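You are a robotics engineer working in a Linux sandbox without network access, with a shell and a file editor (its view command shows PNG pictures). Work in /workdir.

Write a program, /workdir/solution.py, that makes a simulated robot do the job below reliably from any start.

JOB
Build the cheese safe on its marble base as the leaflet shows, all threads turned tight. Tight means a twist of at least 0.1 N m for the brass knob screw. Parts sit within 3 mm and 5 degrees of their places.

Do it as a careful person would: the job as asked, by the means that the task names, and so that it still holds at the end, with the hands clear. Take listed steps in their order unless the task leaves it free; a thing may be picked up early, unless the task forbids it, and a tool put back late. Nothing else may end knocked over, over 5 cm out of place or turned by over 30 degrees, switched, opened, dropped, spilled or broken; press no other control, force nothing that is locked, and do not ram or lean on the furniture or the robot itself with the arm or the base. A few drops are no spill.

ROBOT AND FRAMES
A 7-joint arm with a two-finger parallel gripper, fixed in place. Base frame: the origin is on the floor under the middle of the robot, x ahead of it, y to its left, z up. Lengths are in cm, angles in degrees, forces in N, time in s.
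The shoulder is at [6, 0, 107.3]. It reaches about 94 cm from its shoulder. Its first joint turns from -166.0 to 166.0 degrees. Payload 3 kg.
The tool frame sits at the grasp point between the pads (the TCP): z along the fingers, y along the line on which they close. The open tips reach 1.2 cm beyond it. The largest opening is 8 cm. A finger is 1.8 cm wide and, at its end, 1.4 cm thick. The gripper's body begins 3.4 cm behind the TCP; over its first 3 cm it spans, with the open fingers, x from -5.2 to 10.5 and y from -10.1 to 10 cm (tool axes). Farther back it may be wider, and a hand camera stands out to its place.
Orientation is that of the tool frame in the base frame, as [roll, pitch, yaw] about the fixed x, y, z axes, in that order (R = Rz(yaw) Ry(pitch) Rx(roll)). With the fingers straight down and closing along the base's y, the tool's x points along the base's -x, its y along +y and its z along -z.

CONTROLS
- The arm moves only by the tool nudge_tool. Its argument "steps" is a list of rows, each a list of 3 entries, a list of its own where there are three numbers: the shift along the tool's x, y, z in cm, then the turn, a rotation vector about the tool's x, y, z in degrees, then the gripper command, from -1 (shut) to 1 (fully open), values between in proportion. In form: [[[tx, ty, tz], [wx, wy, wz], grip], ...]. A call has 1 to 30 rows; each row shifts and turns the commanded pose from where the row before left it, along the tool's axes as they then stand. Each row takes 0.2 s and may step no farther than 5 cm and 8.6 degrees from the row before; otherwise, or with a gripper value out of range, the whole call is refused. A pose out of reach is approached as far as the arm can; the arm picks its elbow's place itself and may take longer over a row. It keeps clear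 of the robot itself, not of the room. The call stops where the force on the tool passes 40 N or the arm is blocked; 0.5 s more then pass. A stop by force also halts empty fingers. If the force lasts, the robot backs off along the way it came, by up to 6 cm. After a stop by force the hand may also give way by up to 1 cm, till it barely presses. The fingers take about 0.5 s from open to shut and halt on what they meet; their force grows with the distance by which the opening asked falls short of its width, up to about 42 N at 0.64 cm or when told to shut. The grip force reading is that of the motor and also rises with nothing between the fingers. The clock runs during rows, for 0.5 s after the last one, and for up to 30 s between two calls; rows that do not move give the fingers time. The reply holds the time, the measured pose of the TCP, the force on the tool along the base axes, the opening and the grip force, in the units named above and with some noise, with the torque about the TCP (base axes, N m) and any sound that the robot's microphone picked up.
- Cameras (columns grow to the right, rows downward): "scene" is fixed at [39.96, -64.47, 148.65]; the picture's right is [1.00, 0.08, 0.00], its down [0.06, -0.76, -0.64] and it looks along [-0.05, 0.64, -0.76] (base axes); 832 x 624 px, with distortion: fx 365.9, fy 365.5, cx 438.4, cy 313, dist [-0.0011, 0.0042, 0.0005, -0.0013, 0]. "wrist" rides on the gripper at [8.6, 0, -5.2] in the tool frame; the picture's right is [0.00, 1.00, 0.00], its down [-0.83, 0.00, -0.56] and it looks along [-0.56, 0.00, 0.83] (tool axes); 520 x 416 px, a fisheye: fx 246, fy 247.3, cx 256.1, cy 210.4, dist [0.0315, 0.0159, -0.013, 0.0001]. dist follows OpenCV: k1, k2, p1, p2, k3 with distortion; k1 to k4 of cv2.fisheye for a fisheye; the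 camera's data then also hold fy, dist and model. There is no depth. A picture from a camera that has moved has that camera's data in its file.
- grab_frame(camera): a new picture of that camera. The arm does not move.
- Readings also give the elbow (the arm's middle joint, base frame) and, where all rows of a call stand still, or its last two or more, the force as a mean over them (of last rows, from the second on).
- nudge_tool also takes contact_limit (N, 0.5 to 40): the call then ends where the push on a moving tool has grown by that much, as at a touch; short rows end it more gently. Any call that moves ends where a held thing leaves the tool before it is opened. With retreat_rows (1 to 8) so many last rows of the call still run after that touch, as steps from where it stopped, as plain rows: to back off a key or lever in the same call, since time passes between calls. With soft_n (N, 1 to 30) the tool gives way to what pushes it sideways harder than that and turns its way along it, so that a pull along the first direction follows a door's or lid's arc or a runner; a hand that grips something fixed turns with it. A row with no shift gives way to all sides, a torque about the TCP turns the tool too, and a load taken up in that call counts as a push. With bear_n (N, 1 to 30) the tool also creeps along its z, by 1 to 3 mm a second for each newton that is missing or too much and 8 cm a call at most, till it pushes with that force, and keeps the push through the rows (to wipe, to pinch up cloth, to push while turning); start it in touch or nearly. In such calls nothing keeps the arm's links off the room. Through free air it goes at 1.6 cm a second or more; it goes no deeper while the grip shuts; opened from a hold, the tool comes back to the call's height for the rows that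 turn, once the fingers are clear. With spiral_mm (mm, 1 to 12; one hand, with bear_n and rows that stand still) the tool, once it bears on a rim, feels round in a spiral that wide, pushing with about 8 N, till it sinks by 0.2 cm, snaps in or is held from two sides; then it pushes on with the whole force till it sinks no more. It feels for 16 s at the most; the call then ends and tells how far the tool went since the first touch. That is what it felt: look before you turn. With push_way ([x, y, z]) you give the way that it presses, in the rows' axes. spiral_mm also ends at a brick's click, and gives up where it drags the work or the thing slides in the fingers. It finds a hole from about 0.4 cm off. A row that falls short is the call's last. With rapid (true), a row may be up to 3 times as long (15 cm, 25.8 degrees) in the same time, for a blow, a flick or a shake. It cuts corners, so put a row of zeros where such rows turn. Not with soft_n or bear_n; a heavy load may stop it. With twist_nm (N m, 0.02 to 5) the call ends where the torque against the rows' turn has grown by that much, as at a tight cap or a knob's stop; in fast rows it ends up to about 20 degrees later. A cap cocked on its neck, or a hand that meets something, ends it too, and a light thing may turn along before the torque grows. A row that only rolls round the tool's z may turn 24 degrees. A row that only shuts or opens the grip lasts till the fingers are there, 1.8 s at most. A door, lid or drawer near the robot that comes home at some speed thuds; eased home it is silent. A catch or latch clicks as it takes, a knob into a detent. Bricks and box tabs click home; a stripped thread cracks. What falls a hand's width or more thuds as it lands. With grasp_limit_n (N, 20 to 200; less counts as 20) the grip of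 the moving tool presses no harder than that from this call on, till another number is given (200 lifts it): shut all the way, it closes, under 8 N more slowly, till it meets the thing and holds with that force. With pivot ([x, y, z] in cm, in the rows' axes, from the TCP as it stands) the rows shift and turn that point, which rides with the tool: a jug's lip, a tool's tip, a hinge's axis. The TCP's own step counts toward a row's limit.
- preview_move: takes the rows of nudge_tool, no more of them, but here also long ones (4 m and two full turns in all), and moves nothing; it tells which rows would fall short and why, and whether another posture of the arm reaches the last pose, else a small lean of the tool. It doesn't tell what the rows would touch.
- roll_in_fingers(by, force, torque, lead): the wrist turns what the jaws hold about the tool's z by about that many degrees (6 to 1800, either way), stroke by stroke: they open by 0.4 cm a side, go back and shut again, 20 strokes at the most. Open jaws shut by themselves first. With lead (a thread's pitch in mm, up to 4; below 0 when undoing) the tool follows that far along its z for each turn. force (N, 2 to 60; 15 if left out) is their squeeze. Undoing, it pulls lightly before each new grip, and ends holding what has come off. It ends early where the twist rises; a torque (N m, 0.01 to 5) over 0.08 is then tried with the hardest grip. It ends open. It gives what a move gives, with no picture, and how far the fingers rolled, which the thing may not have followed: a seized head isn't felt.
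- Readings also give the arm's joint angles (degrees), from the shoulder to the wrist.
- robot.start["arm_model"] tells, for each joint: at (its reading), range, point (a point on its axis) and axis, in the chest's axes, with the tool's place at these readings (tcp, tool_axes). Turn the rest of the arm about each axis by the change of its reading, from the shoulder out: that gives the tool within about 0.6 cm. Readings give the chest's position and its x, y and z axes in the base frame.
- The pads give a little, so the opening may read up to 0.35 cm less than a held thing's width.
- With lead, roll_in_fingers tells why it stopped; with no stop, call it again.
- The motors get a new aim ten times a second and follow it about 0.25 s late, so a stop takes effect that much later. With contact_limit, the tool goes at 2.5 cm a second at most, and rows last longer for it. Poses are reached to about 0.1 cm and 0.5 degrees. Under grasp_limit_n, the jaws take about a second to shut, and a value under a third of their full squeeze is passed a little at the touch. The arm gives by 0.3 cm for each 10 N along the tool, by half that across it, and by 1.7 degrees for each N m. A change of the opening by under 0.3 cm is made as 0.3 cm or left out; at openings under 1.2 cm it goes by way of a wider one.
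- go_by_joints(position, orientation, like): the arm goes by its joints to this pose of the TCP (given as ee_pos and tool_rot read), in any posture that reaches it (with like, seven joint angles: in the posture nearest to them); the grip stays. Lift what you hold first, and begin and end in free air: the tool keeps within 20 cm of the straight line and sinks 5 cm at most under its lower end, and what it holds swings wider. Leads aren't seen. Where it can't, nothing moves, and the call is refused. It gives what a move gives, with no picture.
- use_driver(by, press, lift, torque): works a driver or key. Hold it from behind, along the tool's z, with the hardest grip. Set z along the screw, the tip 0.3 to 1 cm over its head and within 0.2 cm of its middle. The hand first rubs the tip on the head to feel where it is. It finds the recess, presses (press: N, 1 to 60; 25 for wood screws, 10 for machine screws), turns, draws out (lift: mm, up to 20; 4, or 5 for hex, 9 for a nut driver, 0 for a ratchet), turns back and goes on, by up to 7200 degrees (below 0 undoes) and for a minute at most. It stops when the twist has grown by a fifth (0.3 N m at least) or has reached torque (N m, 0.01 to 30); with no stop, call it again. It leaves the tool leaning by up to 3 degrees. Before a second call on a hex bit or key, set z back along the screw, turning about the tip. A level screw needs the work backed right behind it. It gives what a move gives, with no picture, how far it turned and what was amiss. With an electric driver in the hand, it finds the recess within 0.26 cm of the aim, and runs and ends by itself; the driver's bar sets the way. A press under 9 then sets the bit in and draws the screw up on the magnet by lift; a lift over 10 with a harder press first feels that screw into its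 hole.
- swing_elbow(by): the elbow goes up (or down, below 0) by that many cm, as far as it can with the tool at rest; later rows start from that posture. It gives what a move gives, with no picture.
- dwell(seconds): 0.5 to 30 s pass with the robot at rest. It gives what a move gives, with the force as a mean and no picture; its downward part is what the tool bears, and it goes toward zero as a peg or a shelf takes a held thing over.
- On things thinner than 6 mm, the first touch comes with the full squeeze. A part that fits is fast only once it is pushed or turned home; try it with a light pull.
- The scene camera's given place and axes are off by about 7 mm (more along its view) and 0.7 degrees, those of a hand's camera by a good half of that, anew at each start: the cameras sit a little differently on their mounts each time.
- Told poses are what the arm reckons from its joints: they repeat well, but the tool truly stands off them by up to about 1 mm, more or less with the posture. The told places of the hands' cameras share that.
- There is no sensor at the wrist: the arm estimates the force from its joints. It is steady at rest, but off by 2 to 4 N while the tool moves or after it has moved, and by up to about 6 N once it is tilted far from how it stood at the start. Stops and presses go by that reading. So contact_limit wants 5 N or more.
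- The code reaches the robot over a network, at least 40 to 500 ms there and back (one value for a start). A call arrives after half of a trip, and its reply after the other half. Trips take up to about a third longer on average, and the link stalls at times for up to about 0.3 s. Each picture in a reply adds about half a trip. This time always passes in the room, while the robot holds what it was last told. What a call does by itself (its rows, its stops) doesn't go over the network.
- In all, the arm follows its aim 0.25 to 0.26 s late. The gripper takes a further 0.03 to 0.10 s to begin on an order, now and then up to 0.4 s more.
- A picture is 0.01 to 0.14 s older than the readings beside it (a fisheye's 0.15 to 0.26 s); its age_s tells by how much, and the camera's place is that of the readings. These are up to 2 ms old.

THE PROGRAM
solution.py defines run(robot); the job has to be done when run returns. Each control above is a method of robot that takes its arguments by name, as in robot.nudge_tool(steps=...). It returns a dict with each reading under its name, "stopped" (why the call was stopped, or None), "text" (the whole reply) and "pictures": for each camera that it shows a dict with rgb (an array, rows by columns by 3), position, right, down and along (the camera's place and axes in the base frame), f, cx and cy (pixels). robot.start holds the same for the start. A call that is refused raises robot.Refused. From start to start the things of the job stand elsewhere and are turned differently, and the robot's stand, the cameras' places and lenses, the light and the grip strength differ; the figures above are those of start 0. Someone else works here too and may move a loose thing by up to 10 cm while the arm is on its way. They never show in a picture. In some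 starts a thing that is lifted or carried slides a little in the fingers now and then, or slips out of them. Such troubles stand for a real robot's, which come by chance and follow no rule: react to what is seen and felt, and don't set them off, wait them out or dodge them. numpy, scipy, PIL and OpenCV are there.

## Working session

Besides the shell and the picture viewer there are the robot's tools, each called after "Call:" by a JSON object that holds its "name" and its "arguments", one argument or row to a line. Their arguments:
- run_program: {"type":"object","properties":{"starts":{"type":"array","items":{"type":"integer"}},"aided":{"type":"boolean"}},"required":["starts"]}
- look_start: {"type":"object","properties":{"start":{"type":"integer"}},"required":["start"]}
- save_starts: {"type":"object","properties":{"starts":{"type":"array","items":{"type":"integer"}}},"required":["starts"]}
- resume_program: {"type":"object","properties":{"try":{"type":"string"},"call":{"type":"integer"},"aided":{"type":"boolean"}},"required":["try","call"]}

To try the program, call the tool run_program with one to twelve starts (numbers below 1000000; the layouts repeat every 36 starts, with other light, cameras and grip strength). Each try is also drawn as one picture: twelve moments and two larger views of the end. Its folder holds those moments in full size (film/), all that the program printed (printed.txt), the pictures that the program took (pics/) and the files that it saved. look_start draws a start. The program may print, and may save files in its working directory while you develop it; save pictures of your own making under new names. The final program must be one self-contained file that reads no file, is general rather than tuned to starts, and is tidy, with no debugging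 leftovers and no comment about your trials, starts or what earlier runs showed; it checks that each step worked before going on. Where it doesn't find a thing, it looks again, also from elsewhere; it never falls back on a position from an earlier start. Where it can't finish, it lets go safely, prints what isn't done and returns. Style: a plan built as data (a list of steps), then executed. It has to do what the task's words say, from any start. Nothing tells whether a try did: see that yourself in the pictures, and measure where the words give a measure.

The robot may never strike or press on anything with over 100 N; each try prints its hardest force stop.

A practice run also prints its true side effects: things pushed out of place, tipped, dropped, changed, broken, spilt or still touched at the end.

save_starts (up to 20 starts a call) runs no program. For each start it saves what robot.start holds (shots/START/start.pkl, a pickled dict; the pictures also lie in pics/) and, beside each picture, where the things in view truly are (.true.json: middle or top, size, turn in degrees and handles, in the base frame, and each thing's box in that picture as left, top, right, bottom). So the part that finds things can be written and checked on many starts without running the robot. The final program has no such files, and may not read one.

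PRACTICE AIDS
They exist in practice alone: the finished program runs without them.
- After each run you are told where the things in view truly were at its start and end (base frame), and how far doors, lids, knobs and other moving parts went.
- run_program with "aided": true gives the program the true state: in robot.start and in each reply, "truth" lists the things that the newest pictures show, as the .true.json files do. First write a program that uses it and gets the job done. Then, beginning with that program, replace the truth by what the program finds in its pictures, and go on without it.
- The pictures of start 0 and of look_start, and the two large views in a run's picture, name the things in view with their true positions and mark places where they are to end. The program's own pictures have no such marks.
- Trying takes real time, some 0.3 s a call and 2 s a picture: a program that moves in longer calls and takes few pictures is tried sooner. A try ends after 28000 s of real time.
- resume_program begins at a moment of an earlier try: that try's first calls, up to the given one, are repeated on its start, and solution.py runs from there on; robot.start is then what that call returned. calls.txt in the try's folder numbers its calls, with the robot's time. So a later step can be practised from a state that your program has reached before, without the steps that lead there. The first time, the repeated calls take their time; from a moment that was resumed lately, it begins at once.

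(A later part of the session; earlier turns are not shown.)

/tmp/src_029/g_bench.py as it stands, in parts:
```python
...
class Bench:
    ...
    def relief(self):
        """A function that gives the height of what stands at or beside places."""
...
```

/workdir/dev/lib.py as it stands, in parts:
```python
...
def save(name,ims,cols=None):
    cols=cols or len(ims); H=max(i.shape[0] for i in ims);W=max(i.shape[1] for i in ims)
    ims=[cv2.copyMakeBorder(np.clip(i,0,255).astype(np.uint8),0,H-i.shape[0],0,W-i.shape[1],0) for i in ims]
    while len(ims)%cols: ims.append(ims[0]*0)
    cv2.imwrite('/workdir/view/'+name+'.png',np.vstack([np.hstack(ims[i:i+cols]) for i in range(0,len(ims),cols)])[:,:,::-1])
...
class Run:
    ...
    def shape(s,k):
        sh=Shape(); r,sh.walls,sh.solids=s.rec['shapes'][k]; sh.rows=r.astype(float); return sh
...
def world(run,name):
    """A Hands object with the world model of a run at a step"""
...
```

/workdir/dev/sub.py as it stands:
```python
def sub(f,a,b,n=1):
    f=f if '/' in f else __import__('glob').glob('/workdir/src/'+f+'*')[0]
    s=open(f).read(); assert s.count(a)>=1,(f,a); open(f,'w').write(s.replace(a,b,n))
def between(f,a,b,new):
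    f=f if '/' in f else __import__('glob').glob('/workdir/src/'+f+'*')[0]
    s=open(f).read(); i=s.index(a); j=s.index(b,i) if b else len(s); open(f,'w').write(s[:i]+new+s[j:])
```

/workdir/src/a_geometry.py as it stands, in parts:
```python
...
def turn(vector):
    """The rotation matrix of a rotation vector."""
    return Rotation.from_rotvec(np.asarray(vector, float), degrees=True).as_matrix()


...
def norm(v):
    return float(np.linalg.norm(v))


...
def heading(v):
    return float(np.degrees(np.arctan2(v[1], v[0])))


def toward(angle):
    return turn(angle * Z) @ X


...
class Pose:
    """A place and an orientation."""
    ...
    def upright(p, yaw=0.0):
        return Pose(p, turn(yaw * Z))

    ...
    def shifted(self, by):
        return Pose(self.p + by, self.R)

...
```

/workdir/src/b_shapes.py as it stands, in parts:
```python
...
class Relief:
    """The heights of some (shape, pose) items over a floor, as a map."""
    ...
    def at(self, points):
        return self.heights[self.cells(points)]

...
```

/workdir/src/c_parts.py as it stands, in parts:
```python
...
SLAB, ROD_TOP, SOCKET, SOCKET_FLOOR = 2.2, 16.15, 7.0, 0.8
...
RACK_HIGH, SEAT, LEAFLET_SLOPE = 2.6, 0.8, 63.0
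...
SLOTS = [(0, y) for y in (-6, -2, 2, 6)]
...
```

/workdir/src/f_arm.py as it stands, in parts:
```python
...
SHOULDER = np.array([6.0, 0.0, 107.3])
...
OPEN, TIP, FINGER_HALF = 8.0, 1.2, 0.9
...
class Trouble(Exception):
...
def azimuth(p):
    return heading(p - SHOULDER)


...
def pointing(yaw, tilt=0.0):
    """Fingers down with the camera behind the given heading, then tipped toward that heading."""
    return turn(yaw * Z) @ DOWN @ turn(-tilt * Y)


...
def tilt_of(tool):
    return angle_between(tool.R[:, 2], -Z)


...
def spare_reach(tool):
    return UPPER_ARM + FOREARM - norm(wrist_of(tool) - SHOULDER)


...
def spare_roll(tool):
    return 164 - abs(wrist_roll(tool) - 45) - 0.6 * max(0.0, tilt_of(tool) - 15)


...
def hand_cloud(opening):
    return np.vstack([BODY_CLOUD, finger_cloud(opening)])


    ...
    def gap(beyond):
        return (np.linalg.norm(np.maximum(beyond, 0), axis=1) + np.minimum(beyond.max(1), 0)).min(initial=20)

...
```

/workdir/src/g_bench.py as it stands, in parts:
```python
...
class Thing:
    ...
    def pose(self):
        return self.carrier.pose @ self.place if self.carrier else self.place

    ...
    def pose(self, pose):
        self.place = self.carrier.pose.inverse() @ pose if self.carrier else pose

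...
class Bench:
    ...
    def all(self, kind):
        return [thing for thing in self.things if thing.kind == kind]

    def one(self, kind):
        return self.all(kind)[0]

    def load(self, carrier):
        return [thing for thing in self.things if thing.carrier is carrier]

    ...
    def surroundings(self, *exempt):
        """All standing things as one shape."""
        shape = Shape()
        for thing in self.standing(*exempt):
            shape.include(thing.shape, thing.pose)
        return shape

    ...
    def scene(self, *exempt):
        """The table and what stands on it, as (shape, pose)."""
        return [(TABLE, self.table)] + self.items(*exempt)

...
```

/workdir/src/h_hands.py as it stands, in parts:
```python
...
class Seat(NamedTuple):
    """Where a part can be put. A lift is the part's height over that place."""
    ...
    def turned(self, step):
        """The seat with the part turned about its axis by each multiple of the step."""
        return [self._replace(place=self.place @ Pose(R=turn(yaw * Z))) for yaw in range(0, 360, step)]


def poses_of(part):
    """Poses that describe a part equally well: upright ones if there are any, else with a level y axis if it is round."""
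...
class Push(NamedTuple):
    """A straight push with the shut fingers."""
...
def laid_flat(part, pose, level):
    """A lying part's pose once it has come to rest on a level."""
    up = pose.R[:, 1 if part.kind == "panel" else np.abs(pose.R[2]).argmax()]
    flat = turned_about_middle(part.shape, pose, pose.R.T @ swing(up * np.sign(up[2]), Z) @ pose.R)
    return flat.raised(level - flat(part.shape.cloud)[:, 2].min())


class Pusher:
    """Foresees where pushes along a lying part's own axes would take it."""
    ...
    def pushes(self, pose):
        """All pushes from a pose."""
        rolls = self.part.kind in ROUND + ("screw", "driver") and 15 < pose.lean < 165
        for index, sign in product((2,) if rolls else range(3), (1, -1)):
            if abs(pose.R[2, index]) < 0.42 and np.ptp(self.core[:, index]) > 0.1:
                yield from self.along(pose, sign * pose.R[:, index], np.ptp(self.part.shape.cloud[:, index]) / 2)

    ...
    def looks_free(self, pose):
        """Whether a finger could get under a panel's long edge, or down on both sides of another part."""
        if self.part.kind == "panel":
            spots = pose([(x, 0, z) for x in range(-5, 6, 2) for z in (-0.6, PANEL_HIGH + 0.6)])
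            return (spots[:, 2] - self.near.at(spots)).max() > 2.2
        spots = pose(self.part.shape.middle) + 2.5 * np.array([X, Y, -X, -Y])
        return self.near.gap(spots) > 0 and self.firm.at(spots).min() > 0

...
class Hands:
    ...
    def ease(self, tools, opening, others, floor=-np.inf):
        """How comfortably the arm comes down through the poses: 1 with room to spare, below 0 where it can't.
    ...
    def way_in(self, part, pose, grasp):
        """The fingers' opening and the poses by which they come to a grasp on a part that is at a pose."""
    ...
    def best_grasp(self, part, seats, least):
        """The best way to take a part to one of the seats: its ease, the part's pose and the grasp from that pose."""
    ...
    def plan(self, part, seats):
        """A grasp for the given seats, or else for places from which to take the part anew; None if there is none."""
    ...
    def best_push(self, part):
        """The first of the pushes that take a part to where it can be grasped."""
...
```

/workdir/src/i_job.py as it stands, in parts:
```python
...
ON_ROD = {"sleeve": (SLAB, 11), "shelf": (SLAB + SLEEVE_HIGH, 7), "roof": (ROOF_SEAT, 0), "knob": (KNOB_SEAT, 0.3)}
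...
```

```bash
cd /workdir && cat src/a_geometry.py src/b_shapes.py src/c_parts.py; cat dev/t_plan.py dev/sum.py dev/sub.py
```

```text
"""Builds the cheese safe on its marble base.

Parts are found in the wrist camera's pictures and measured by fitting their edges. The camera's
mount is calibrated on the base first. Lengths are in cm, angles in degrees, forces in N.
"""
from copy import copy
from functools import cache
from heapq import heappop, heappush
from itertools import count, islice, product
from typing import NamedTuple

import cv2
import numpy as np
from scipy import ndimage
from scipy.optimize import least_squares
from scipy.spatial import cKDTree
from scipy.spatial.transform import Rotation

# ---------------------------------------------------------------------------------- geometry

X, Y, Z = np.eye(3)


def turn(vector):
    """The rotation matrix of a rotation vector."""
    return Rotation.from_rotvec(np.asarray(vector, float), degrees=True).as_matrix()


def turn_of(matrix):
    """The rotation vector of a rotation matrix."""
    return Rotation.from_matrix(matrix).as_rotvec(degrees=True)


def unit(v):
    v = np.asarray(v, float)
    return v / (np.linalg.norm(v, axis=-1, keepdims=True) + 1e-12)


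def norm(v):
    return float(np.linalg.norm(v))


def wrap(angle, period=360.0):
    return (angle + period / 2) % period - period / 2


def heading(v):
    return float(np.degrees(np.arctan2(v[1], v[0])))


def toward(angle):
    return turn(angle * Z) @ X


def angle_between(a, b):
    return float(np.degrees(np.arctan2(norm(np.cross(a, b)), np.dot(a, b))))


def swing(a, b):
    """The smallest rotation that takes direction a to direction b."""
    return turn(unit(np.cross(a, b)) * angle_between(a, b))


class Pose:
    """A place and an orientation."""

    def __init__(self, p=(0, 0, 0), R=None):
        self.p = np.array(p, float)
        self.R = np.eye(3) if R is None else np.array(R, float)

    @staticmethod
    def upright(p, yaw=0.0):
        return Pose(p, turn(yaw * Z))

    def __matmul__(self, other):
        return Pose(self.p + self.R @ other.p, self.R @ other.R)

    def __call__(self, points):
        return np.asarray(points, float) @ self.R.T + self.p

    def inverse(self):
        return Pose(-self.R.T @ self.p, self.R.T)

    def shifted(self, by):
        return Pose(self.p + by, self.R)

    def raised(self, by):
        return self.shifted(by * Z)

    def varied(self, x):
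        """Shifted by x[:3] and turned by x[3:], both in its own axes."""
        return self @ Pose(x[:3], turn(x[3:6]))

    def gap(self, other):
        """The distance and the angle to another pose."""
        return norm(self.p - other.p), norm(turn_of(self.R.T @ other.R))

    @property
    def yaw(self):
        return heading(self.R[:, 0])

    @property
    def lean(self):
        return angle_between(self.R[:, 2], Z)


# ------------------------------------------------------------------------------------ shapes

# What tells an edge's inside from its outside, as weights on the picture's red, green and blue.
ANY, DARK, GREEN, WHITE, BLUE = np.array([[0, 0, 0], [-0.58, -0.58, -0.58], [-1.6, 1.6, 0],
                                          [-0.2, 0.2, 1.0], [-1.0, -0.2, 1.2]])


class Shape:
    """A part as points on its edges and as convex solids that hide what lies behind them."""

    def __init__(self):
        self.rows = np.zeros((0, 12))   # point, tangent, inward direction, contrast
        self.walls = []                 # round walls: their outlines depend on the viewpoint
        self.solids = []                # each as (plane normals, plane offsets)
        self.cloud = np.zeros((0, 3))   # points all over its surface, for keeping clear of it

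    def add(self, points, tangents, inward, contrast):
        columns = np.broadcast_arrays(points, tangents, inward, contrast)
        self.rows = np.vstack([self.rows, np.hstack(columns)])
        return self

    def line(self, a, b, step, inward=Z, contrast=ANY):
        a, b = np.array(a, float), np.array(b, float)
        n = max(1, round(norm(b - a) / step))
        share = (np.arange(n)[:, None] + 1.0) / (n + 1)
        return self.add(a + share * (b - a), unit(b - a), inward, contrast)

    def outline(self, corners, z, step, contrast=ANY):
        """A level polygon, given anticlockwise."""
        points = np.array([(x, y, z) for x, y in corners])
        for a, b in zip(points, np.roll(points, -1, 0)):
            self.line(a, b, step, np.cross(Z, unit(b - a)), contrast)
        return self

    def ring(self, radius, z, count, contrast=ANY, centre=(0, 0)):
        angles = 2 * np.pi * (np.arange(count) + 0.5) / count
        out = np.c_[np.cos(angles), np.sin(angles), np.zeros(count)]
        return self.add(radius * out + (*centre, z), np.cross(Z, out), -out, contrast)

    def block(self, low, high):
        self.solids.append((np.vstack([np.eye(3), -np.eye(3)]), np.r_[high, -np.array(low)]))
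        ticks = [np.linspace(a, b, min(int((b - a) / 1.5) + 2, 21)) for a, b in zip(low, high)]
        points = np.stack(np.meshgrid(*ticks), -1).reshape(-1, 3)
        self.cloud = np.vstack([self.cloud, points[((points == low) | (points == high)).any(1)]])
        return self

    def drum(self, radius, low, high):
        normals = np.array([toward(a) for a in range(0, 360, 18)] + [Z, -Z])
        self.solids.append((normals, np.r_[np.full(20, radius * 0.985), high, -low]))
        rim = radius * normals[:20:1 if radius > 2 else 2]
        self.cloud = np.vstack([self.cloud] + [rim + z * Z for z in np.linspace(
            low, high, int((high - low) / 1.5) + 2)])
        return self

    def include(self, other, pose):
        """Takes in another shape; its round walls count only where they share this one's axis."""
        rows = other.rows
        self.add(pose(rows[:, :3]), rows[:, 3:6] @ pose.R.T, rows[:, 6:9] @ pose.R.T, rows[:, 9:])
        if norm(pose.p[:2]) < 0.2 and pose.lean < 3:
            self.walls += [(z + pose.p[2], *rest) for z, *rest in other.walls]
        self.solids += [(n @ pose.R.T, d + n @ pose.R.T @ pose.p) for n, d in other.solids]
        self.cloud = np.vstack([self.cloud, pose(other.cloud)])
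        return self

    def wall(self, profile, step, contrast=ANY, oval=1.0):
        """The outline of a round wall through (height, radius) pairs; oval scales it along y."""
        heights, radii = np.array(profile, float).T
        z = np.arange(heights[0] + step / 2, heights[-1], step)
        radius = np.interp(z, heights, radii)
        slope = (np.interp(z + 0.02, heights, radii) - np.interp(z - 0.02, heights, radii)) / 0.04
        self.walls.append((z, radius, slope, contrast, oval))
        return self

    def edges(self, eye):
        """The edge rows as seen from a point in the shape's own frame."""
        rows = [self.rows]
        distance, facing = max(np.hypot(eye[0], eye[1]), 1e-6), unit(eye * (1, 1, 0))
        for z, radius, slope, contrast, oval in self.walls:
            cos = (radius + slope * (eye[2] - z)) / distance
            keep = np.abs(cos) < 0.9
            cos, sin = cos[keep, None], np.sqrt(1 - cos[keep, None] ** 2)
            for side in (1, -1):
                out = cos * facing + side * sin * np.cross(Z, facing)
                rows.append(np.hstack([out * (1, oval, 0) * radius[keep, None] + z[keep, None] * Z,
                                       unit(Z + slope[keep, None] * out), -out,
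                                       np.broadcast_to(contrast, out.shape)]))
        return np.vstack(rows)

    def entries(self, eye, points, margin):
        """At what share of the way to each point a ray enters the solids, grown by the margin; 1 if never."""
        first = np.ones(len(points))
        for normals, offsets in self.solids:
            room = offsets + margin - normals @ eye
            rate = (points - eye) @ normals.T
            at = room / np.where(np.abs(rate) < 1e-9, 1e-9, rate)
            enters = np.where(rate < -1e-9, at, 0).max(1)
            leaves = np.where(rate >= -1e-9, at, 1).min(1)
            first = np.where(enters < leaves, np.minimum(first, enters), first)
        return first

    def hides(self, eye, points, margin):
        return self.entries(eye, points, margin) < 1

    def depths(self, points):
        """About how far inside the solids the points are; below zero outside."""
        return np.max([(offsets - points @ normals.T).min(1) for normals, offsets in self.solids], 0)

    @property
    def middle(self):
        return (self.cloud.min(0) + self.cloud.max(0)) / 2


class Relief:
    """The heights of some (shape, pose) items over a floor, as a map."""

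    STEP, CORNER, SIZE = 0.25, np.array([-50, -75]), 760

    def __init__(self, items, floor):
        self.heights = np.full((self.SIZE, self.SIZE), floor, np.float32)
        for shape, pose in items:
            corners, back = self.cells(pose(shape.cloud)), pose.inverse()
            i, j = np.mgrid[tuple(slice(c.min(), c.max() + 1) for c in corners)].reshape(2, -1)
            feet = np.c_[self.CORNER + self.STEP * np.c_[i, j], np.zeros(len(i))]
            tops = 1e6 * (1 - shape.entries(back(feet.mean(0) + 1e6 * Z), back(feet), 0))
            self.heights[i, j] = np.maximum(self.heights[i, j], tops)

    def cells(self, points):
        cells = np.clip((points[..., :2] - self.CORNER) / self.STEP + 0.5, 0, self.SIZE - 1).astype(int)
        return cells[..., 0], cells[..., 1]

    def widened(self, by):
        """With everything wider by so much on each side, or narrower if it is below zero."""
        relief, size = copy(self), 2 * round(abs(by) / self.STEP) + 1
        disc = cv2.getStructuringElement(cv2.MORPH_ELLIPSE, (size, size))
        relief.heights = (cv2.dilate if by > 0 else cv2.erode)(self.heights, disc)
        return relief

    def at(self, points):
        return self.heights[self.cells(points)]

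    def gap(self, points):
        """How far a body of points is over the relief."""
        return (points[..., 2] - self.at(points)).min(-1)


def rectangle(length, width, x=0.0, y=0.0):
    return [(x + i * length / 2, y + j * width / 2) for i, j in ((1, 1), (-1, 1), (-1, -1), (1, -1))]


# ------------------------------------------------------------------------------------- parts
# Each part's frame has its origin at the middle of its foot.

SLAB, ROD_TOP, SOCKET, SOCKET_FLOOR = 2.2, 16.15, 7.0, 0.8
SLEEVE_HIGH, SHELF_HIGH, POST_HIGH, PANEL_HIGH = 4.2, 2.2, 12.0, 9.9
ROOF_PLATE, ROOF_HIGH, KNOB_HIGH, SCREW_HIGH, BLOCK_HIGH = 1.2, 2.8, 2.0, 1.7, 4.5
PANEL_LONG, BAR, DRIVER_LONG, OVAL = 12.9, 1.4, 20.6, 0.94
RACK_HIGH, SEAT, LEAFLET_SLOPE = 2.6, 0.8, 63.0
ROOF_SEAT, KNOB_SEAT = 12.2, 15.0
TABLE_HALF = np.array([65.0, 36.0])
ROUND, BEECH = ("sleeve", "shelf", "knob"), ("sleeve", "shelf", "post")
CORNERS, PITS = rectangle(2 * SOCKET, 2 * SOCKET), rectangle(6, 6)
SLOTS = [(0, y) for y in (-6, -2, 2, 6)]


def base_shape():
    shape = Shape().outline(rectangle(18.38, 18.38), SLAB, 0.6, WHITE)
    for x, y in CORNERS:
        shape.outline(rectangle(2.26, 2.26, x, y), SLAB, 0.3, DARK)
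    shape.wall([(SLAB + 2, 0.67), (ROD_TOP - 0.3, 0.67)], 0.5)
    return shape.block((-9.2, -9.2, 0), (9.2, 9.2, SLAB)).drum(0.68, SLAB, ROD_TOP)


def sleeve_shape():
    shape = Shape().ring(0.74, SLEEVE_HIGH - 0.1, 24, DARK).ring(1.2, SLEEVE_HIGH, 24)
    shape.ring(0.74, 0, 24, DARK).ring(1.2, 0, 24).wall([(0, 1.2), (SLEEVE_HIGH, 1.2)], 0.3)
    return shape.drum(1.2, 0, SLEEVE_HIGH - 0.1)


def shelf_shape():
    shape = Shape().ring(5.4, 0.6, 60).ring(1.4, SHELF_HIGH, 24).ring(0.73, SHELF_HIGH, 20, DARK)
    return shape.drum(5.4, 0, 0.6).drum(1.4, 0.6, SHELF_HIGH)


def post_shape():
    """Its grooves face along x and y."""
    a, g, d = 1.1, 0.36, 0.5
    section = [(a, a), (g, a), (g, d), (-g, d), (-g, a), (-a, a), (-a, -a), (a, -a),
               (a, -g), (d, -g), (d, g), (a, g)]
    shape = Shape().outline(section, POST_HIGH, 0.2).outline(section, 0, 0.25)
    for x, y in section:
        if max(abs(x), abs(y)) == a:
            shape.line((x, y, 0), (x, y, POST_HIGH), 0.7, -unit([x, y, 0]))
    for low, high in (((-a, -a), (d, d)), ((-a, -a), (a, -g)), ((-a, -a), (-g, a)), ((g, g), (a, a))):
        shape.block((*low, 0), (*high, POST_HIGH))
    return shape


def panel_shape():
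    """It is long along x and thin along y."""
    shape = Shape().outline(rectangle(PANEL_LONG, 0.6), PANEL_HIGH, 0.45, GREEN)
    for x, y in rectangle(PANEL_LONG, 0.6):
        shape.line((x, y, 2), (x, y, PANEL_HIGH), 0.9, -np.sign(x) * X)
    return shape.block((-PANEL_LONG / 2, -0.3, 0), (PANEL_LONG / 2, 0.3, PANEL_HIGH))


def roof_shape():
    shape = Shape().outline(rectangle(18, 18), ROOF_PLATE, 0.6)
    shape.ring(2.2, ROOF_HIGH, 32).ring(0.75, ROOF_HIGH, 24, DARK)
    return shape.block((-9, -9, 0), (9, 9, ROOF_PLATE)).drum(2.2, ROOF_PLATE, ROOF_HIGH)


def knob_shape():
    shape = Shape().ring(0.32, KNOB_HIGH, 16, DARK).ring(1.7, KNOB_HIGH - 0.3, 36).ring(1.4, KNOB_HIGH, 24)
    shape.ring(0.75, 0, 24, DARK).ring(1.68, 0, 24).wall([(0, 1.7), (KNOB_HIGH - 0.3, 1.7)], 0.3, WHITE)
    return shape.drum(1.7, 0, KNOB_HIGH - 0.3).drum(1.4, 0, KNOB_HIGH)


def screw_shape():
    shape = Shape().ring(0.5, SCREW_HIGH - 0.1, 20)
    return shape.drum(0.5, SCREW_HIGH - 0.4, SCREW_HIGH - 0.1).drum(0.25, 0, SCREW_HIGH - 0.4)


def shank_shape():
    """What shows of the screw while the fingers cover its head."""
    shape = Shape().wall([(0.15, 0.29), (1.05, 0.29)], 0.1).ring(0.28, 0.12, 16).ring(0.5, SCREW_HIGH - 0.4, 24)
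    return shape.drum(0.28, 0.12, SCREW_HIGH - 0.4).drum(0.5, SCREW_HIGH - 0.4, SCREW_HIGH - 0.1)


def panel_rim_shape():
    """What shows of a panel that is seen edge on, from over its end toward x."""
    shape, a, t = Shape(), PANEL_LONG / 2, 0.3
    for side in (1, -1):
        shape.line((-a, side * t, PANEL_HIGH), (a, side * t, PANEL_HIGH), 0.9, -side * Y, GREEN)
        shape.line((a, side * t, 0), (a, side * t, PANEL_HIGH), 0.9, -side * Y, GREEN)
    for x, z, inward, contrast in ((a, 0, Z, GREEN), (a, PANEL_HIGH, -X, ANY), (-a, PANEL_HIGH, X, GREEN)):
        shape.line((x, -0.2, z), (x, 0.2, z), 0.03, inward, contrast)
    return shape.block((-a, -t, 0), (a, t, PANEL_HIGH))


def panel_frame_shape():
    """A panel's four bars, from any side."""
    shape, flat = Shape(), Pose(PANEL_HIGH / 2 * Z, turn(90 * X))
    for z in (-0.3, 0.3):
        shape.outline(rectangle(PANEL_LONG, PANEL_HIGH), z, 0.9, GREEN)
        shape.outline(rectangle(PANEL_LONG - 2 * BAR, PANEL_HIGH - 2 * BAR)[::-1], z, 0.9, GREEN)
    half = np.array([PANEL_LONG / 2, PANEL_HIGH / 2, 0.3])
    for axis in (X, Y):
        inset = (2 * half - BAR) * axis
        shape.block(-half + inset, half).block(-half, half - inset)
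    return Shape().include(shape, flat)


def whole_screw_shape():
    return shank_shape().ring(0.5, SCREW_HIGH - 0.1, 20)


def holder_shape(length, width, height):
    shape = Shape().outline(rectangle(length, width), height, 0.4)
    return shape.block((-length / 2, -width / 2, 0), (length / 2, width / 2, height))


def driver_shape():
    """Its origin is its tip. Its handle has flats toward x and y, and is wider along x."""
    shape = Shape().wall([(13.9, 1.5), (14.7, 1.58), (15.5, 1.62), (19.3, 1.63)], 0.4, oval=OVAL)
    shape.wall([(10.8, 1.32), (11.8, 1.27)], 0.3, BLUE, OVAL).wall([(0.8, 0.28), (8, 0.28)], 0.6)
    for z, half_x, half_y in ((10.65, 1.2, 1.11), (12.93, 1.32, 1.22)):
        for out, half in ((X, half_x), (-X, half_x), (Y, half_y), (-Y, half_y)):
            side = np.cross(Z, out)
            shape.line(half * (out - 0.4 * side) + z * Z, half * (out + 0.4 * side) + z * Z, 0.15, -out)
    shape.drum(0.27, 0, 10.6).drum(1.1, 10.65, 14).drum(1.4, 14.5, DRIVER_LONG)
    shape.cloud = np.vstack([shape.cloud, Shape().drum(1.6, 14.5, 20).cloud])
    return shape


def leaflet_shape():
    """Its origin is the middle of its lower edge, and it leans back along y."""
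    up = turn(LEAFLET_SLOPE * X) @ Y
    shape = Shape().line(-21 * X, 21 * X, 1.0, up, WHITE)
    for x in (-21, 21):
        shape.line(x * X, x * X + 29.7 * up, 1.0, -np.sign(x) * X, WHITE)
    return shape.include(Shape().block((-21, 0, -0.2), (21, 29.7, 0)), Pose(R=turn(LEAFLET_SLOPE * X)))


SHAPES = {"leaflet": leaflet_shape(), "base": base_shape(), "sleeve": sleeve_shape(), "shelf": shelf_shape(),
          "post": post_shape(), "panel": panel_shape(), "roof": roof_shape(), "knob": knob_shape(),
          "screw": screw_shape(), "stand": holder_shape(11, 11, 2.2),
          "rack": holder_shape(15, 16, 2.6), "block": holder_shape(6, 11, BLOCK_HIGH),
          "driver": driver_shape()}

TABLE = Shape().outline(rectangle(*2 * TABLE_HALF), 0, 1.5).block((*-TABLE_HALF - 0.2, -9), (*TABLE_HALF + 0.2, 0))
HELD_SHAPES = {**SHAPES, "screw": shank_shape(), "panel": panel_rim_shape()}
FALLEN_SHAPES = {**SHAPES, "screw": whole_screw_shape(), "panel": panel_frame_shape()}
__name__='x'
exec(open('/workdir/dev/layouts.py').read())
import time
LOG=[]
def dbg(*a): LOG.append(a)
def bench_of(s):
    T=layout(s); b=Bench(FakeArm()); b.table_z=74.; 
    for k in LOOKS:
        if k in T: p=Pose.upright([*T[k][0].p[:2],74],T[k][0].yaw)
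        elif k=='stand' and len(T.get('post',[]))==4: p=Pose.upright([*np.mean([q.p[:2] for q in T['post']],0),74],T['post'][0].yaw)
        elif k=='rack' and len(T.get('panel',[]))==4: p=Pose.upright([*np.mean([q.p[:2] for q in T['panel']],0),74],T['panel'][0].yaw)
        elif k=='block' and 'driver' in T:
            d=T['driver'][0].p; p=Pose.upright([*d[:2],74],azimuth(d)-90)@Pose([0,-3,0])
        else: continue
        if k=='leaflet': p=p@Pose([0,-9.3,0])
        if k=='block' and norm(p((0,3,0))-SHOULDER)<norm(p((0,-3,0))-SHOULDER): p=p@Pose(R=turn(180*Z))
        t=Thing(k,p); b.things+=[t]+[Thing(q,Pose(at),t) for q,at in CONTENTS.get(k,[])]
    return b
if len(sys.argv)>1:
  for s in eval(sys.argv[1]):
    b=bench_of(s); h=Hands(b); out=[]; t0=time.time()
    if not b.all('base'): print(s,'no base'); continue
    base=b.one('base')
    def go(part,seats):
        LOG.clear(); e,_,g=h.best_grasp(part,seats,-3)
        if not g: out.append(f'{part.kind} NONE')
        elif e<.33 or tilt_of(g)>16: out.append(f'{part.kind} e{e:.2f} t{tilt_of(g):.0f}')
        part.place,part.carrier=seats[0].place,base
    for k in ('sleeve','shelf','post','panel','roof','knob','screw'):
        if not b.all(k): out.append('?'+k[:3]); continue
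        if k in ON_ROD: z,d=ON_ROD[k]; go(b.one(k),Seat(base,Pose(z*Z),ROD_TOP-z,d).turned(90 if k=='roof' else 30))
        elif k=='screw': go(b.one(k),Seat(base,Pose(16.1*Z),.9,.4).turned(30))
        else:
            for i,p in enumerate(sorted(b.all(k),key=lambda p:norm(p.pose.p-SHOULDER))):
                x,y=CORNERS[i]
                if k=='post': go(p,[Seat(base,Pose.upright((x,y,.8),heading((-x,-y))-45),1.4)])
                else: go(p,Seat(base,Pose.upright(7*toward(90*i+90)+2.2*Z,90*i),10.6,3).turned(180))
    print(s,'; '.join(out),'(%.0fs)'%(time.time()-t0),flush=True)
"""sum.py RUN [-v]: anomalies in the traces of a run"""
import glob,sys,re
for d in sorted(glob.glob(f'/workdir/runs/{sys.argv[1]}*')):
    out=[]; step=''; low={}; stuck={}
    for l in open(d+'/trace.txt'):
        l=re.sub(' +',' ',l.strip()); w=l.split(' ')
        if w[0]=='STEP': step=' '.join(w[1:-4]); call=w[-3]
        elif w[0]=='fit' and w[2]=='fallen' or 'stops so far' in l and 'stopped in' not in l: pass
        elif w[0]=='fit':
            m=re.search(r'fit (\d+) (\w+ )?(\w+) \[.*?\] q([\d.]+) n(\d+) \[(.*?)\]',l); q=float(m[4]); x=[float(a) for a in m[6].split()]
            if not step.startswith(('find','see how')) and (q<.55 or max(map(abs,x[:3]))>.3 or max(map(abs,x[3:]))>1.5): out.append(f'[{step}] fit{m[1]} {m[2] or ""}{m[3]} q{q} n{m[5]} {x} '+(l[l.index(" T "):] if " T " in l else ''))
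        elif w[0]=='stuck': stuck[step]=stuck.get(step,0)+1
        elif w[0]=='grasp' and 'none' not in l:
            e=[float(a) for a in re.findall(r'[-\d.]+',l[l.index('('):])][:1]
            if min(e)<.2 or float(w[5])>15: out.append(l)
        elif w[0]=='down':
            if not -.45<float(w[-1])<.2: out.append(f'[{step}] '+l)
        elif w[0]=='.':
            m=re.search(r'\] [\d.]+ (\S.*)',l)
            if m and 'changed by as much' not in m[1] and not re.match('fingers rolled|the twist',m[1]) and '[' not in m[1][:3]: out.append(f'[{step}] call {w[1]}: {m[1][:170]}')
        elif w[0] in('view','width','calibration','END') or (w[0]=='find' and w[1]!='again' and step.startswith('find')): pass
        elif l.startswith('panel top') and abs(float(w[2]))<.15 or l.startswith('screw top') and abs(float(w[2])-.42)<.1: pass
        else: out.append(f'[{step}] '+l[:170])
    print('==',d.split('/')[-1],'last:',step,call,'stuck',stuck)
    n=40 if '-v' in sys.argv else 8
    for o in (out if len(out)<=n else out[:n//2]+['...']+out[-n//2:]): print('   ',o)
def sub(f,a,b,n=1):
    f=f if '/' in f else __import__('glob').glob('/workdir/src/'+f+'*')[0]
    s=open(f).read(); assert s.count(a)>=1,(f,a); open(f,'w').write(s.replace(a,b,n))
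def between(f,a,b,new):
    f=f if '/' in f else __import__('glob').glob('/workdir/src/'+f+'*')[0]
    s=open(f).read(); i=s.index(a); j=s.index(b,i) if b else len(s); open(f,'w').write(s[:i]+new+s[j:])
```

```bash
cd /workdir && cat > dev/t_smoke.py <<'E'
exec(open('/workdir/dev/lib.py').read())
import time
def dbg(*a): print('   ',*a)
R,b,h=world('029_start7','slide the sleeve')
base=b.one('base')
for k in ('sleeve','shelf','roof','knob'):
    z,d=ON_ROD[k]; t=time.time(); e,p,g=h.best_grasp(b.one(k),Seat(base,Pose(z*Z),ROD_TOP-z,d).turned(90 if k=='roof' else 30),-1); print(k,e,g and tilt_of(g),round(time.time()-t,2))
for run,step in (('029_start7','take the hand'),('032_start2','end'),('037_start2','end2')):
    R,b,h=world(run,step); print(run,[s['name'] for s in R.rec['steps']][-3:], 'table',b.table.p,b.table.yaw)
    for t in b.things:
        if t.kind=='panel': print('  ',t.pose.p,t.pose.lean,t.lost,t.fallen,t.carrier and t.carrier.kind,t.home is not None)
E
python3 dev/t_smoke.py; ls runs | tr '\n' ' '
```

```text
    table 0.8865478119935171 [57.998 65.171 74.016] 134.99282990722713
sleeve 0.9974910959123546 0.0 0.12
shelf 0.9974910959123546 0.0 0.11
roof 0.0756287852565493 32.0 0.5
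knob 0.9985089040876454 0.0 0.1
029_start7 ['slide in panel 3', 'slide in panel 4', 'take the hand away'] table [57.998 65.171 74.016] 134.99282990722713
   [69.988 49.141 76.797] 89.1007082035772 False False None False
   [53.729 50.924 76.216] 0.0 False False base False
   [43.804 50.906 76.216] 0.0 False False base False
   [43.761 60.799 76.216] 0.0 False False base False
    table 0.7822141560798548 [54.341 61.759 74.036] 135.11564581109886
032_start2 ['slide in panel 1', 'end'] table [54.341 61.759 74.036] 135.11564581109886
   [64.467 41.345 74.836] 0.0 False False rack False
   [61.747 38.412 74.836] 0.0 False False rack False
   [59.028 35.479 74.836] 0.0 False False rack False
   [69.962  1.788 74.322] 90.56971794968581 False False None False
037_start2 ['end', 'end2'] table [54.341 61.759 74.036] 135.11564581109886
   [38.642 44.326 74.337] 11.900377722769665 False False None False
   [61.775 38.409 74.836] 0.0 False False rack False
   [59.046 35.484 74.836] 0.0 False False rack False
   [69.962  1.788 74.322] 90.56971794968581 False False None False
002_start1 004_start0 005_start0 006_start0 007_start0 008_start0 009_start0 010_start0 011_start0 012_start0 013_start0 014_start0 015_start0 016_start0 017_start0 018_start0 019_start0 020_start1 020_start10 020_start11 020_start17 020_start19 020_start2 020_start29 020_start3 020_start4 020_start5 020_start6 020_start7 021_start1 022_start10 022_start11 022_start19 022_start29 022_start3 022_start7 023_start10 023_start11 023_start19 023_start29 023_start3 023_start7 025_start0 025_start12 025_start2 025_start4 025_start5 025_start6 025_start8 025_start9 026_start0 027_start13 027_start16 027_start19 027_start22 027_start25 027_start28 027_start3 027_start8 028_start11 028_start2 029_start10 029_start12 029_start28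 029_start29 029_start4 029_start6 029_start7 029_start8 030_start7 031_start2 032_start2 033_start2 034_start2 035_start2 036_start2 037_start2 038_start2 039_start7 
```

```bash
cd /workdir && cat dev/t_find29.py dev/e4.py dev/e2.py; tail -30 runs/029_start7/trace.txt | cut -c1-220; tail -12 runs/029_start7/printed.txt
```

```text
exec(open('/workdir/dev/drops.py').read())
import re,time
def dbg(*a): print('     ',*[round(float(x),2) if isinstance(x,(float,np.floating)) else tuple(round(float(y),2) for y in x) if isinstance(x,tuple) else x for x in a])
for s in sys.argv[1].split(','):
    L=open(f'/workdir/runs/029_start{s}/trace.txt').read().split('\n'); view=step=None; pick=None; done=set()
    for n,l in enumerate(L):
        if l.startswith('STEP'): step=l[5:l.index(' call')]
        if l.startswith('   view'): view=int(l.split()[1])
        if l.startswith('width') and step not in done and pick is None or l.startswith('width') and pick[0]!=step: pick=(step,view,l.split()[1])
        if l.startswith('TRACE') and step not in done:
            done.add(step); kind=l.split()[1]; R,b,h=world('029_start'+s,step); fell=np.array([float(x) for x in re.findall(r'[-\d.]+',l[l.index('['):])])
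            P=[R.view(pick[1]-1),R.view(pick[1])]; part=min([t for t in b.all(kind) if t.carrier is not b.one('base')],key=lambda t:norm((t.pose.p-P[1].tool.p)[:2]))
            b.learn_colours(part,P); part.carrier,part.place,part.lost=None,Pose(fell),True
            V=[R.view(i) for i in range(view-4,view+1)]; print(s,step,L[n+1]); t0=time.time()
            G=b.guesses(part,V,fell-(22,22,0),fell+(22,22,19),9); print('  t%.0f close'%(time.time()-t0))
            pose=max(G,key=lambda e:e[0]+e[1].quality)[1].pose; sh=FALLEN_SHAPES[kind]; m=pose(sh.middle); size=np.ptp(sh.cloud,axis=0).max()
            b.guesses(part,[R.view(i) for i in range(view+1,view+4)]+V[::2],m-size/3-1,m+size/3+1,2,pose)
def experiment(job):
    arm,b,h=job.arm,job.bench,job.hands
    p=job.next_of('panel'); h.pick(p,Seat(p.carrier,p.place,1.8).turned(180))
    spots=spots_in_reach(50,b.table_z); rooms=cKDTree(b.surroundings(p).cloud[:,:2]).query(spots[:,:2])[0]
    m=[min(r,b.from_edge(s)+4)-max(0,norm(s-SHOULDER)-72) for s,r in zip(spots,rooms)]; spot=spots[np.argmax(m)]; print(spot,max(m))
    yaw=azimuth(spot); goal=Pose(spot+4*toward(yaw+90),turn(yaw*Z)@turn(12*X)); tool=goal@p.place.inverse()
    if abs(wrist_roll(tool))>100: goal=goal@Pose(R=turn(180*Z)); tool=goal@p.place.inverse()
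    b.fly(tool); arm.creep(tool.raised(.3)); arm.grip(8); p.hand_to(None); arm.lift(6); b.fly(arm.aim); b.trace(p)
    print(p.pose(p.shape.middle),p.pose.lean,[(t['centre'],t['yaw'],t['tilt']) for t in _LAST[0].get('truth',[]) if t['name']=='gauze panel'])
PLAN[:]=[(RESUME[1],experiment),('end',lambda j:None)]

rng=np.random.default_rng()
def drop(job,kind):
    arm,b,h=job.arm,job.bench,job.hands
    part=job.next_of(kind) if kind in('post','panel') and not any(p.lost for p in b.all(kind)) else [p for p in b.all(kind) if not p.lost][0]
    h.pick(part,[Seat(part.carrier,part.place,1,0)])
    _REC.setdefault('portrait',{})[kind]=(len(_REC['views'])-1,h.origin.pose(h.origin.release).p,h.origin.pose(h.origin.release).R)
    s=rng.uniform(.3,.8); p=arm.aim.p+s*(job.base.pose.p-arm.aim.p); 
    over=Pose(p,arm.aim.R); b.fly(over)
    cloud=b.obstacles(); cloud=cloud[np.linalg.norm(cloud[:,:2]-arm.aim.p[:2],axis=1)<(14 if kind not in('roof',) else 16)]
    floor=max(b.table_z+3,cloud[:,2].max()+2 if len(cloud) else 0)
    arm.move(arm.aim.raised(min(0,floor-part.pose.p[2])))
    dbg('DROP',kind,part.pose.p)
    d=arm.aim.R.T@toward(rng.uniform(0,360))
    w=rng.normal(size=3)*2.5
    arm.note(job.robot.nudge_tool(steps=[[(d*1.2).tolist(),w.tolist(),-1]]*2+[[(d*1.2).tolist(),w.tolist(),1]]*2+[[[0,0,0],[0,0,0],1]]*3)); arm.opening=OPEN
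    part.hand_to(None); part.lost=True; job.fell=part.pose.p
    b.rise()
def look(job,kind):
    b=job.bench; p=job.fell*(1,1,0)+b.table_z*Z; az=azimuth(p)
    for yaw in (-80,-10,60,130,195):
        v=b.look_from(Pose(p-4*toward(az+yaw),pointing(az+yaw)))
    dbg('TRUTH',kind,[(t['centre'],t['yaw'],t['tilt']) for t in v.truth if _NAMES.get(t['name'])==kind])
def safe(f):
    def g(job,kind):
        try: f(job,kind)
        except Exception as e: dbg('ERR',repr(e)); job.arm.grip(OPEN); job.bench.rise()
    return g
PLAN[2:]=[s for k in ('panel','sleeve','post','knob','screw','driver','shelf') for s in ((f'drop {k}',safe(drop),k),(f'look {k}',safe(look),k))]
   fit 115 fallen panel [77, 78, 76, 74, 75] q0.11 n353 [-0.07 -0.06  0.15 -0.88  1.4  -0.22] | [53.2  55.87 91.9 ] -116.02 T [ 5.53 -3.13  8.29] -161 tilt 0
guess panel (0.36, 0.14, 0.17, 0.29) 350 [49.77 58.58 89.19] 91.75
  . 294 711.6 [64.27, 46.61, 85.77] [179.9, -0.1, 151.6] [-1.07, 0.68, -1.28]  8.0 
   view 79 call 295
  . 296 717.9 [66.51, 42.22, 94.72] [-180.0, 0.1, -98.6] [-1.38, 2.32, -0.07]  8.0 
   view 80 call 297
  . 298 725.0 [69.64, 45.52, 94.73] [180.0, -0.1, 4.1] [0.1, 1.6, -0.6]  8.0 
  . 299 727.0 [69.85, 45.82, 94.74] [180.0, -0.1, 11.7] [-0.2, 1.16, -0.96]  8.0 
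   view 81 call 300
   fit 116 fallen panel [79, 81, 74, 80, 78] q0.71 n444 [-0.21  0.1   0.13  1.99 -1.18  0.72] | [69.99 49.14 76.8 ] -37.34 T [-0.01  0.01 -0.02] -0 tilt 90
   fit 117 fallen panel [79, 81, 74, 80, 78] q0.06 n654 [-0.31 -0.51  0.57  1.86 -3.63  2.22] | [62.94 47.69 77.45] 54.11 T [-0.05 -0.41  0.76] 91 tilt 90
guess panel (1.16, 0.29, 0.71, 0.16) 444 [66.99 45.21 76.88] 89.1
TRUTH panel [([67.0, 45.2, 76.9], -37.0, 90)]
  . 301 731.0 [69.85, 45.82, 94.74] [180.0, -0.1, 11.7] [-0.27, 0.95, -0.9]  4.2 
TROUBLE slide in panel 4 the hand cannot get at the panel or at its place
  . 302 732.4 [69.85, 45.82, 94.74] [180.0, -0.1, 11.7] [-0.26, 0.97, -0.9]  5.7 
  . 303 734.8 [69.88, 45.78, 97.22] [180.0, -0.1, 11.7] [0.27, 1.44, -1.39]  5.7 
  . 304 736.3 [69.88, 45.78, 97.22] [180.0, -0.1, 11.7] [0.35, 1.4, -1.29]  4.2 
TROUBLE slide in panel 4 the hand cannot get at the panel or at its place
  . 305 737.8 [69.88, 45.78, 97.22] [180.0, -0.1, 11.7] [0.33, 1.42, -1.27]  5.7 
  . 306 740.2 [69.89, 45.77, 99.75] [180.0, -0.1, 11.7] [-1.76, 2.14, -1.92]  5.7 
  . 307 741.7 [69.89, 45.77, 99.76] [180.0, -0.1, 11.7] [-1.77, 2.29, -2.01]  4.2 
TROUBLE slide in panel 4 the hand cannot get at the panel or at its place
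  . 308 743.3 [69.89, 45.77, 99.75] [180.0, -0.1, 11.7] [-1.77, 2.31, -1.98]  5.7 
  . 309 745.7 [69.87, 45.77, 102.23] [179.9, -0.1, 11.7] [-0.57, 0.8, -0.58]  5.7 
  . 310 747.2 [69.87, 45.77, 102.23] [180.0, -0.1, 11.7] [-0.49, 0.73, -0.59]  4.2 
TROUBLE slide in panel 4 the hand cannot get at the panel or at its place
STEP take the hand away call 310 cpu 46
  . 311 748.8 [69.87, 45.77, 102.23] [180.0, -0.1, 11.7] [-0.48, 0.73, -0.58]  4.2 
END cpu 46
slide in panel 4: it slipped out of the fingers
slide in panel 4: the hand cannot get at the panel or at its place
slide in panel 4: the hand cannot get at the panel or at its place
slide in panel 4: the hand cannot get at the panel or at its place
slide in panel 4: the hand cannot get at the panel or at its place
Not done: slide in panel 4; put on the roof; put on the knob; bring the screwdriver within reach; run the screw into the knob; tighten the screw; put the screwdriver back; push its block back.
```

```bash
cd /workdir && cat > dev/t_smoke.py <<'E'
exec(open('/workdir/dev/lib.py').read())
import time
def dbg(*a): print('   ',*a)
def prep(run,step,i):
    R,b,h=world(run,step); p=b.all('panel')[i]; p.fallen=True; p.lost=False; p.carrier=None
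    used=[t.place.p for t in b.load(b.one('rack'))]
    slot=next(s for s in SLOTS if all(norm(np.array(s)-u[:2])>1 for u in used))
    p.home=Seat(b.one('rack'),Pose((*slot,SEAT)),RACK_HIGH-SEAT)
    return R,b,h,p
for run,step,i in (('029_start7','take the hand',0),('032_start2','end',3)):
    R,b,h,p=prep(run,step,i)
    seats=Seat(b.one('base'),Pose.upright(7*toward(0)+2.2*Z,90),10.6,3).turned(180)
    for k in range(6):
        t=time.time(); g=h.plan(p,seats); print(run,'plan',g and (g.p,tilt_of(g)),'mid',p.pose(p.shape.middle),round(time.time()-t,1))
        if g:
            for w in h.way_in(p,p.pose,g)[1]: print('     ',w.p,w.R[:,2],w.R[:,1])
            break
        t=time.time(); push=h.best_push(p); print('  push',push.cost,push.start.p,push.shift,round(time.time()-t,1)); p.pose=push.end
E
python3 dev/t_smoke.py
```

```text
029_start7 plan None mid [66.986 45.206 76.875] 0.5Traceback (most recent call last):
  File "/workdir/dev/t_smoke.py", line 18, in <module>
    t=time.time(); push=h.best_push(p); print('  push',push.cost,push.start.p,push.shift,round(time.time()-t,1)); p.pose=push.end
                        ~~~~~~~~~~~^^^
  File "/workdir/src/h_hands.py", line 349, in best_push
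    raise Trouble(f"the hand cannot get at the {part.kind}")
Trouble: the hand cannot get at the panel
```

```bash
cd /workdir && cat > dev/plot.py <<'E'
def plan_view(b,parts=(),tools=(),name='plan',centre=None,half=45,scale=8):
    rel=Relief(b.scene(*parts),0); c=np.array(centre if centre is not None else parts[0].pose.p[:2])[:2]
    g=np.arange(-half,half,1/scale); P=np.stack(np.meshgrid(c[0]+g,c[1]-g),-1)
    H=rel.at(P); im=cv2.applyColorMap((np.clip((H-b.table_z+2)/16,0,1)**.6*255).astype(np.uint8),cv2.COLORMAP_VIRIDIS)[:,:,::-1].copy(); im[H<10]=0
    px=lambda p:(int((p[0]-c[0]+half)*scale),int((c[1]-p[1]+half)*scale))
    cv2.circle(im,px(SHOULDER),int(80*scale),(255,255,255),1); cv2.circle(im,px(SHOULDER),int(30*scale),(255,255,255),1)
    for p in parts:
        for q in p.pose(p.shape.cloud): cv2.circle(im,px(q),1,(255,0,0),-1)
    for t,o in tools:
        for q in t(hand_cloud(o)): cv2.circle(im,px(q),1,(255,255,255),-1)
    return im,px
E
cat > dev/t_smoke2.py <<'E'
exec(open('/workdir/dev/t_smoke.py').read().split('for run,step,i')[0]); exec(open('/workdir/dev/plot.py').read())
R,b,h,p=prep('029_start7','take the hand',0)
P=Pusher(p,b.scene(p)); was=poses_of(p)[0]; im,px=plan_view(b,[p])
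print(b.one('rack').pose.p,b.one('rack').pose.yaw,was.R)
from collections import Counter
L=list(P.pushes(was)); print(len(L))
others=b.surroundings(p)
for q in L:
    way=[q.start.shifted(s*q.shift) for s in (0,.5,1)]
    print(round(q.cost,1),q.start.p,q.shift,q.end(p.shape.middle),P.looks_free(q.end),round(h.ease(way,0,others),2)); cv2.circle(im,px(q.end(p.shape.middle)),2,(255,255,0),-1)
save('plan',[im])
E
python3 dev/t_smoke2.py | awk 'NR<8 || NR%3==0'
```

```text
[65.372 44.718 74.016] 129.31989596422514 [[ 0.795  0.004 -0.607]
 [-0.606  0.016 -0.795]
 [ 0.006  1.     0.016]]
10
8.5 [62.953 39.92  78.016] [0.789 1.034 0.   ] [67.29  45.604 76.916] False 0.53
9.0 [62.953 39.92  78.016] [1.092 1.431 0.   ] [67.593 46.001 76.916] False 0.53
9.5 [62.953 39.92  78.016] [1.395 1.829 0.   ] [67.896 46.399 76.916] True 0.53
10.5 [62.953 39.92  78.016] [2.002 2.624 0.   ] [68.503 47.194 76.916] True 0.53
12.0 [62.953 39.92  78.016] [2.912 3.816 0.   ] [69.413 48.386 76.916] True 0.53
```

View /workdir/view/plan.png

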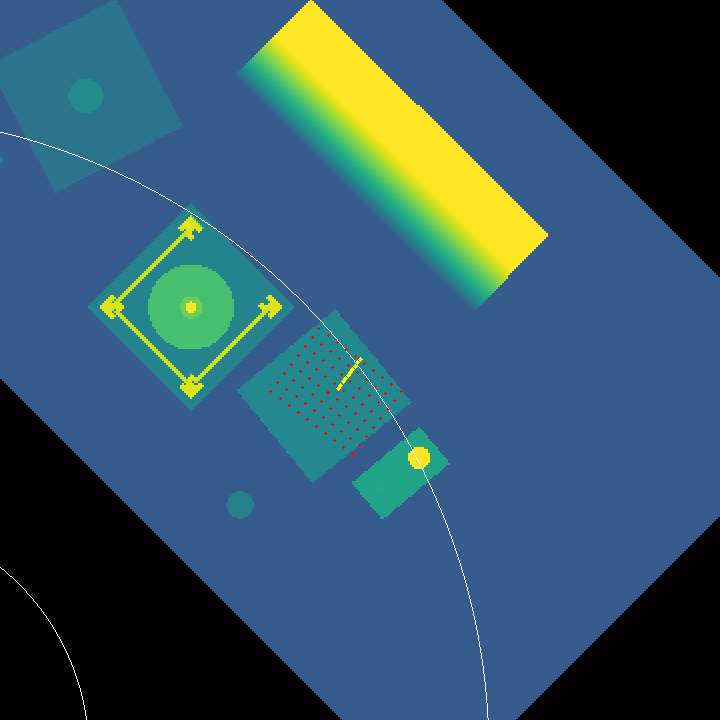

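```bash
cd /workdir && cat > /tmp/ed.py <<'E'
exec(open('/workdir/dev/sub.py').read())
between('h_',"        for yaw in (0, 180, 90, 270) if left.any() else ():","    def looks_free",'''        for lean, yaw in product((0, 13, 26), (0, 180, 90, 270)):
            R = turn(-lean * toward(azimuth(rear) + 90)) @ pointing(heading(ahead) + yaw)
            nose = R @ turn(yaw * Z) @ -X * (1.4 if yaw % 180 else FINGER_HALF)
            tip = (rear - nose - self.RUN_UP * ahead) * (1, 1, 0)
            if not left.any() or spare_roll(Pose(tip, R)) < 25:
                continue
            tips = tip + np.vstack([[0 * ahead], shifts[1:] + self.RUN_UP * ahead])
            heights = np.maximum.accumulate(0.2 - self.relief.gap(self.hand @ R.T + tips[:, None]))
            radii = np.linalg.norm((tips - SHOULDER)[:, :2], axis=1)
            can = np.logical_and.accumulate((heights + nose[2] < rear[2] + 0.05) & (radii > 30) & (radii < 79 + lean / 3))
            for i in np.flatnonzero(left & can):
                moved, start = pose.shifted(shifts[i]), tip + max(heights[i], rear[2] - 1) * Z - TIP * R[:, 2]
                yield Push(costs[i] + 2 * (yaw % 180 > 0) + 0.1 * lean, Pose(start, R), tips[i] - tip,
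                           laid_flat(self.part, moved, levels[i]) if firm[i] else moved)
            left &= ~can

''')
E
python3 /tmp/ed.py; cat > /tmp/t.py <<'E'
exec(open('/workdir/dev/lib.py').read())
for lean in (0,13,26):
    R=turn(-lean*toward(90))@pointing(0); print(lean,R[:,2],[r for r in np.arange(70,95,.25) if spare_reach(Pose([6+r,0,74.3]-TIP*R[:,2],R))>.3][-1])
for yaw in (0,180,90,270): print(yaw,pointing(30+yaw)@turn(yaw*Z)@-X)
E
python3 /tmp/t.py; python3 dev/t_smoke.py
```

```text
0 [ 0.  0. -1.] 79.5
13 [ 0.225 -0.    -0.974] 83.75
26 [ 0.438 -0.    -0.899] 87.0
0 [0.866 0.5   0.   ]
180 [0.866 0.5   0.   ]
90 [0.866 0.5   0.   ]
270 [0.866 0.5   0.   ]
029_start7 plan None mid [66.986 45.206 76.875] 0.5Traceback (most recent call last):
  File "/workdir/dev/t_smoke.py", line 18, in <module>
    t=time.time(); push=h.best_push(p); print('  push',push.cost,push.start.p,push.shift,round(time.time()-t,1)); p.pose=push.end
                        ~~~~~~~~~~~^^^
  File "/workdir/src/h_hands.py", line 351, in best_push
    raise Trouble(f"the hand cannot get at the {part.kind}")
Trouble: the hand cannot get at the panel
```

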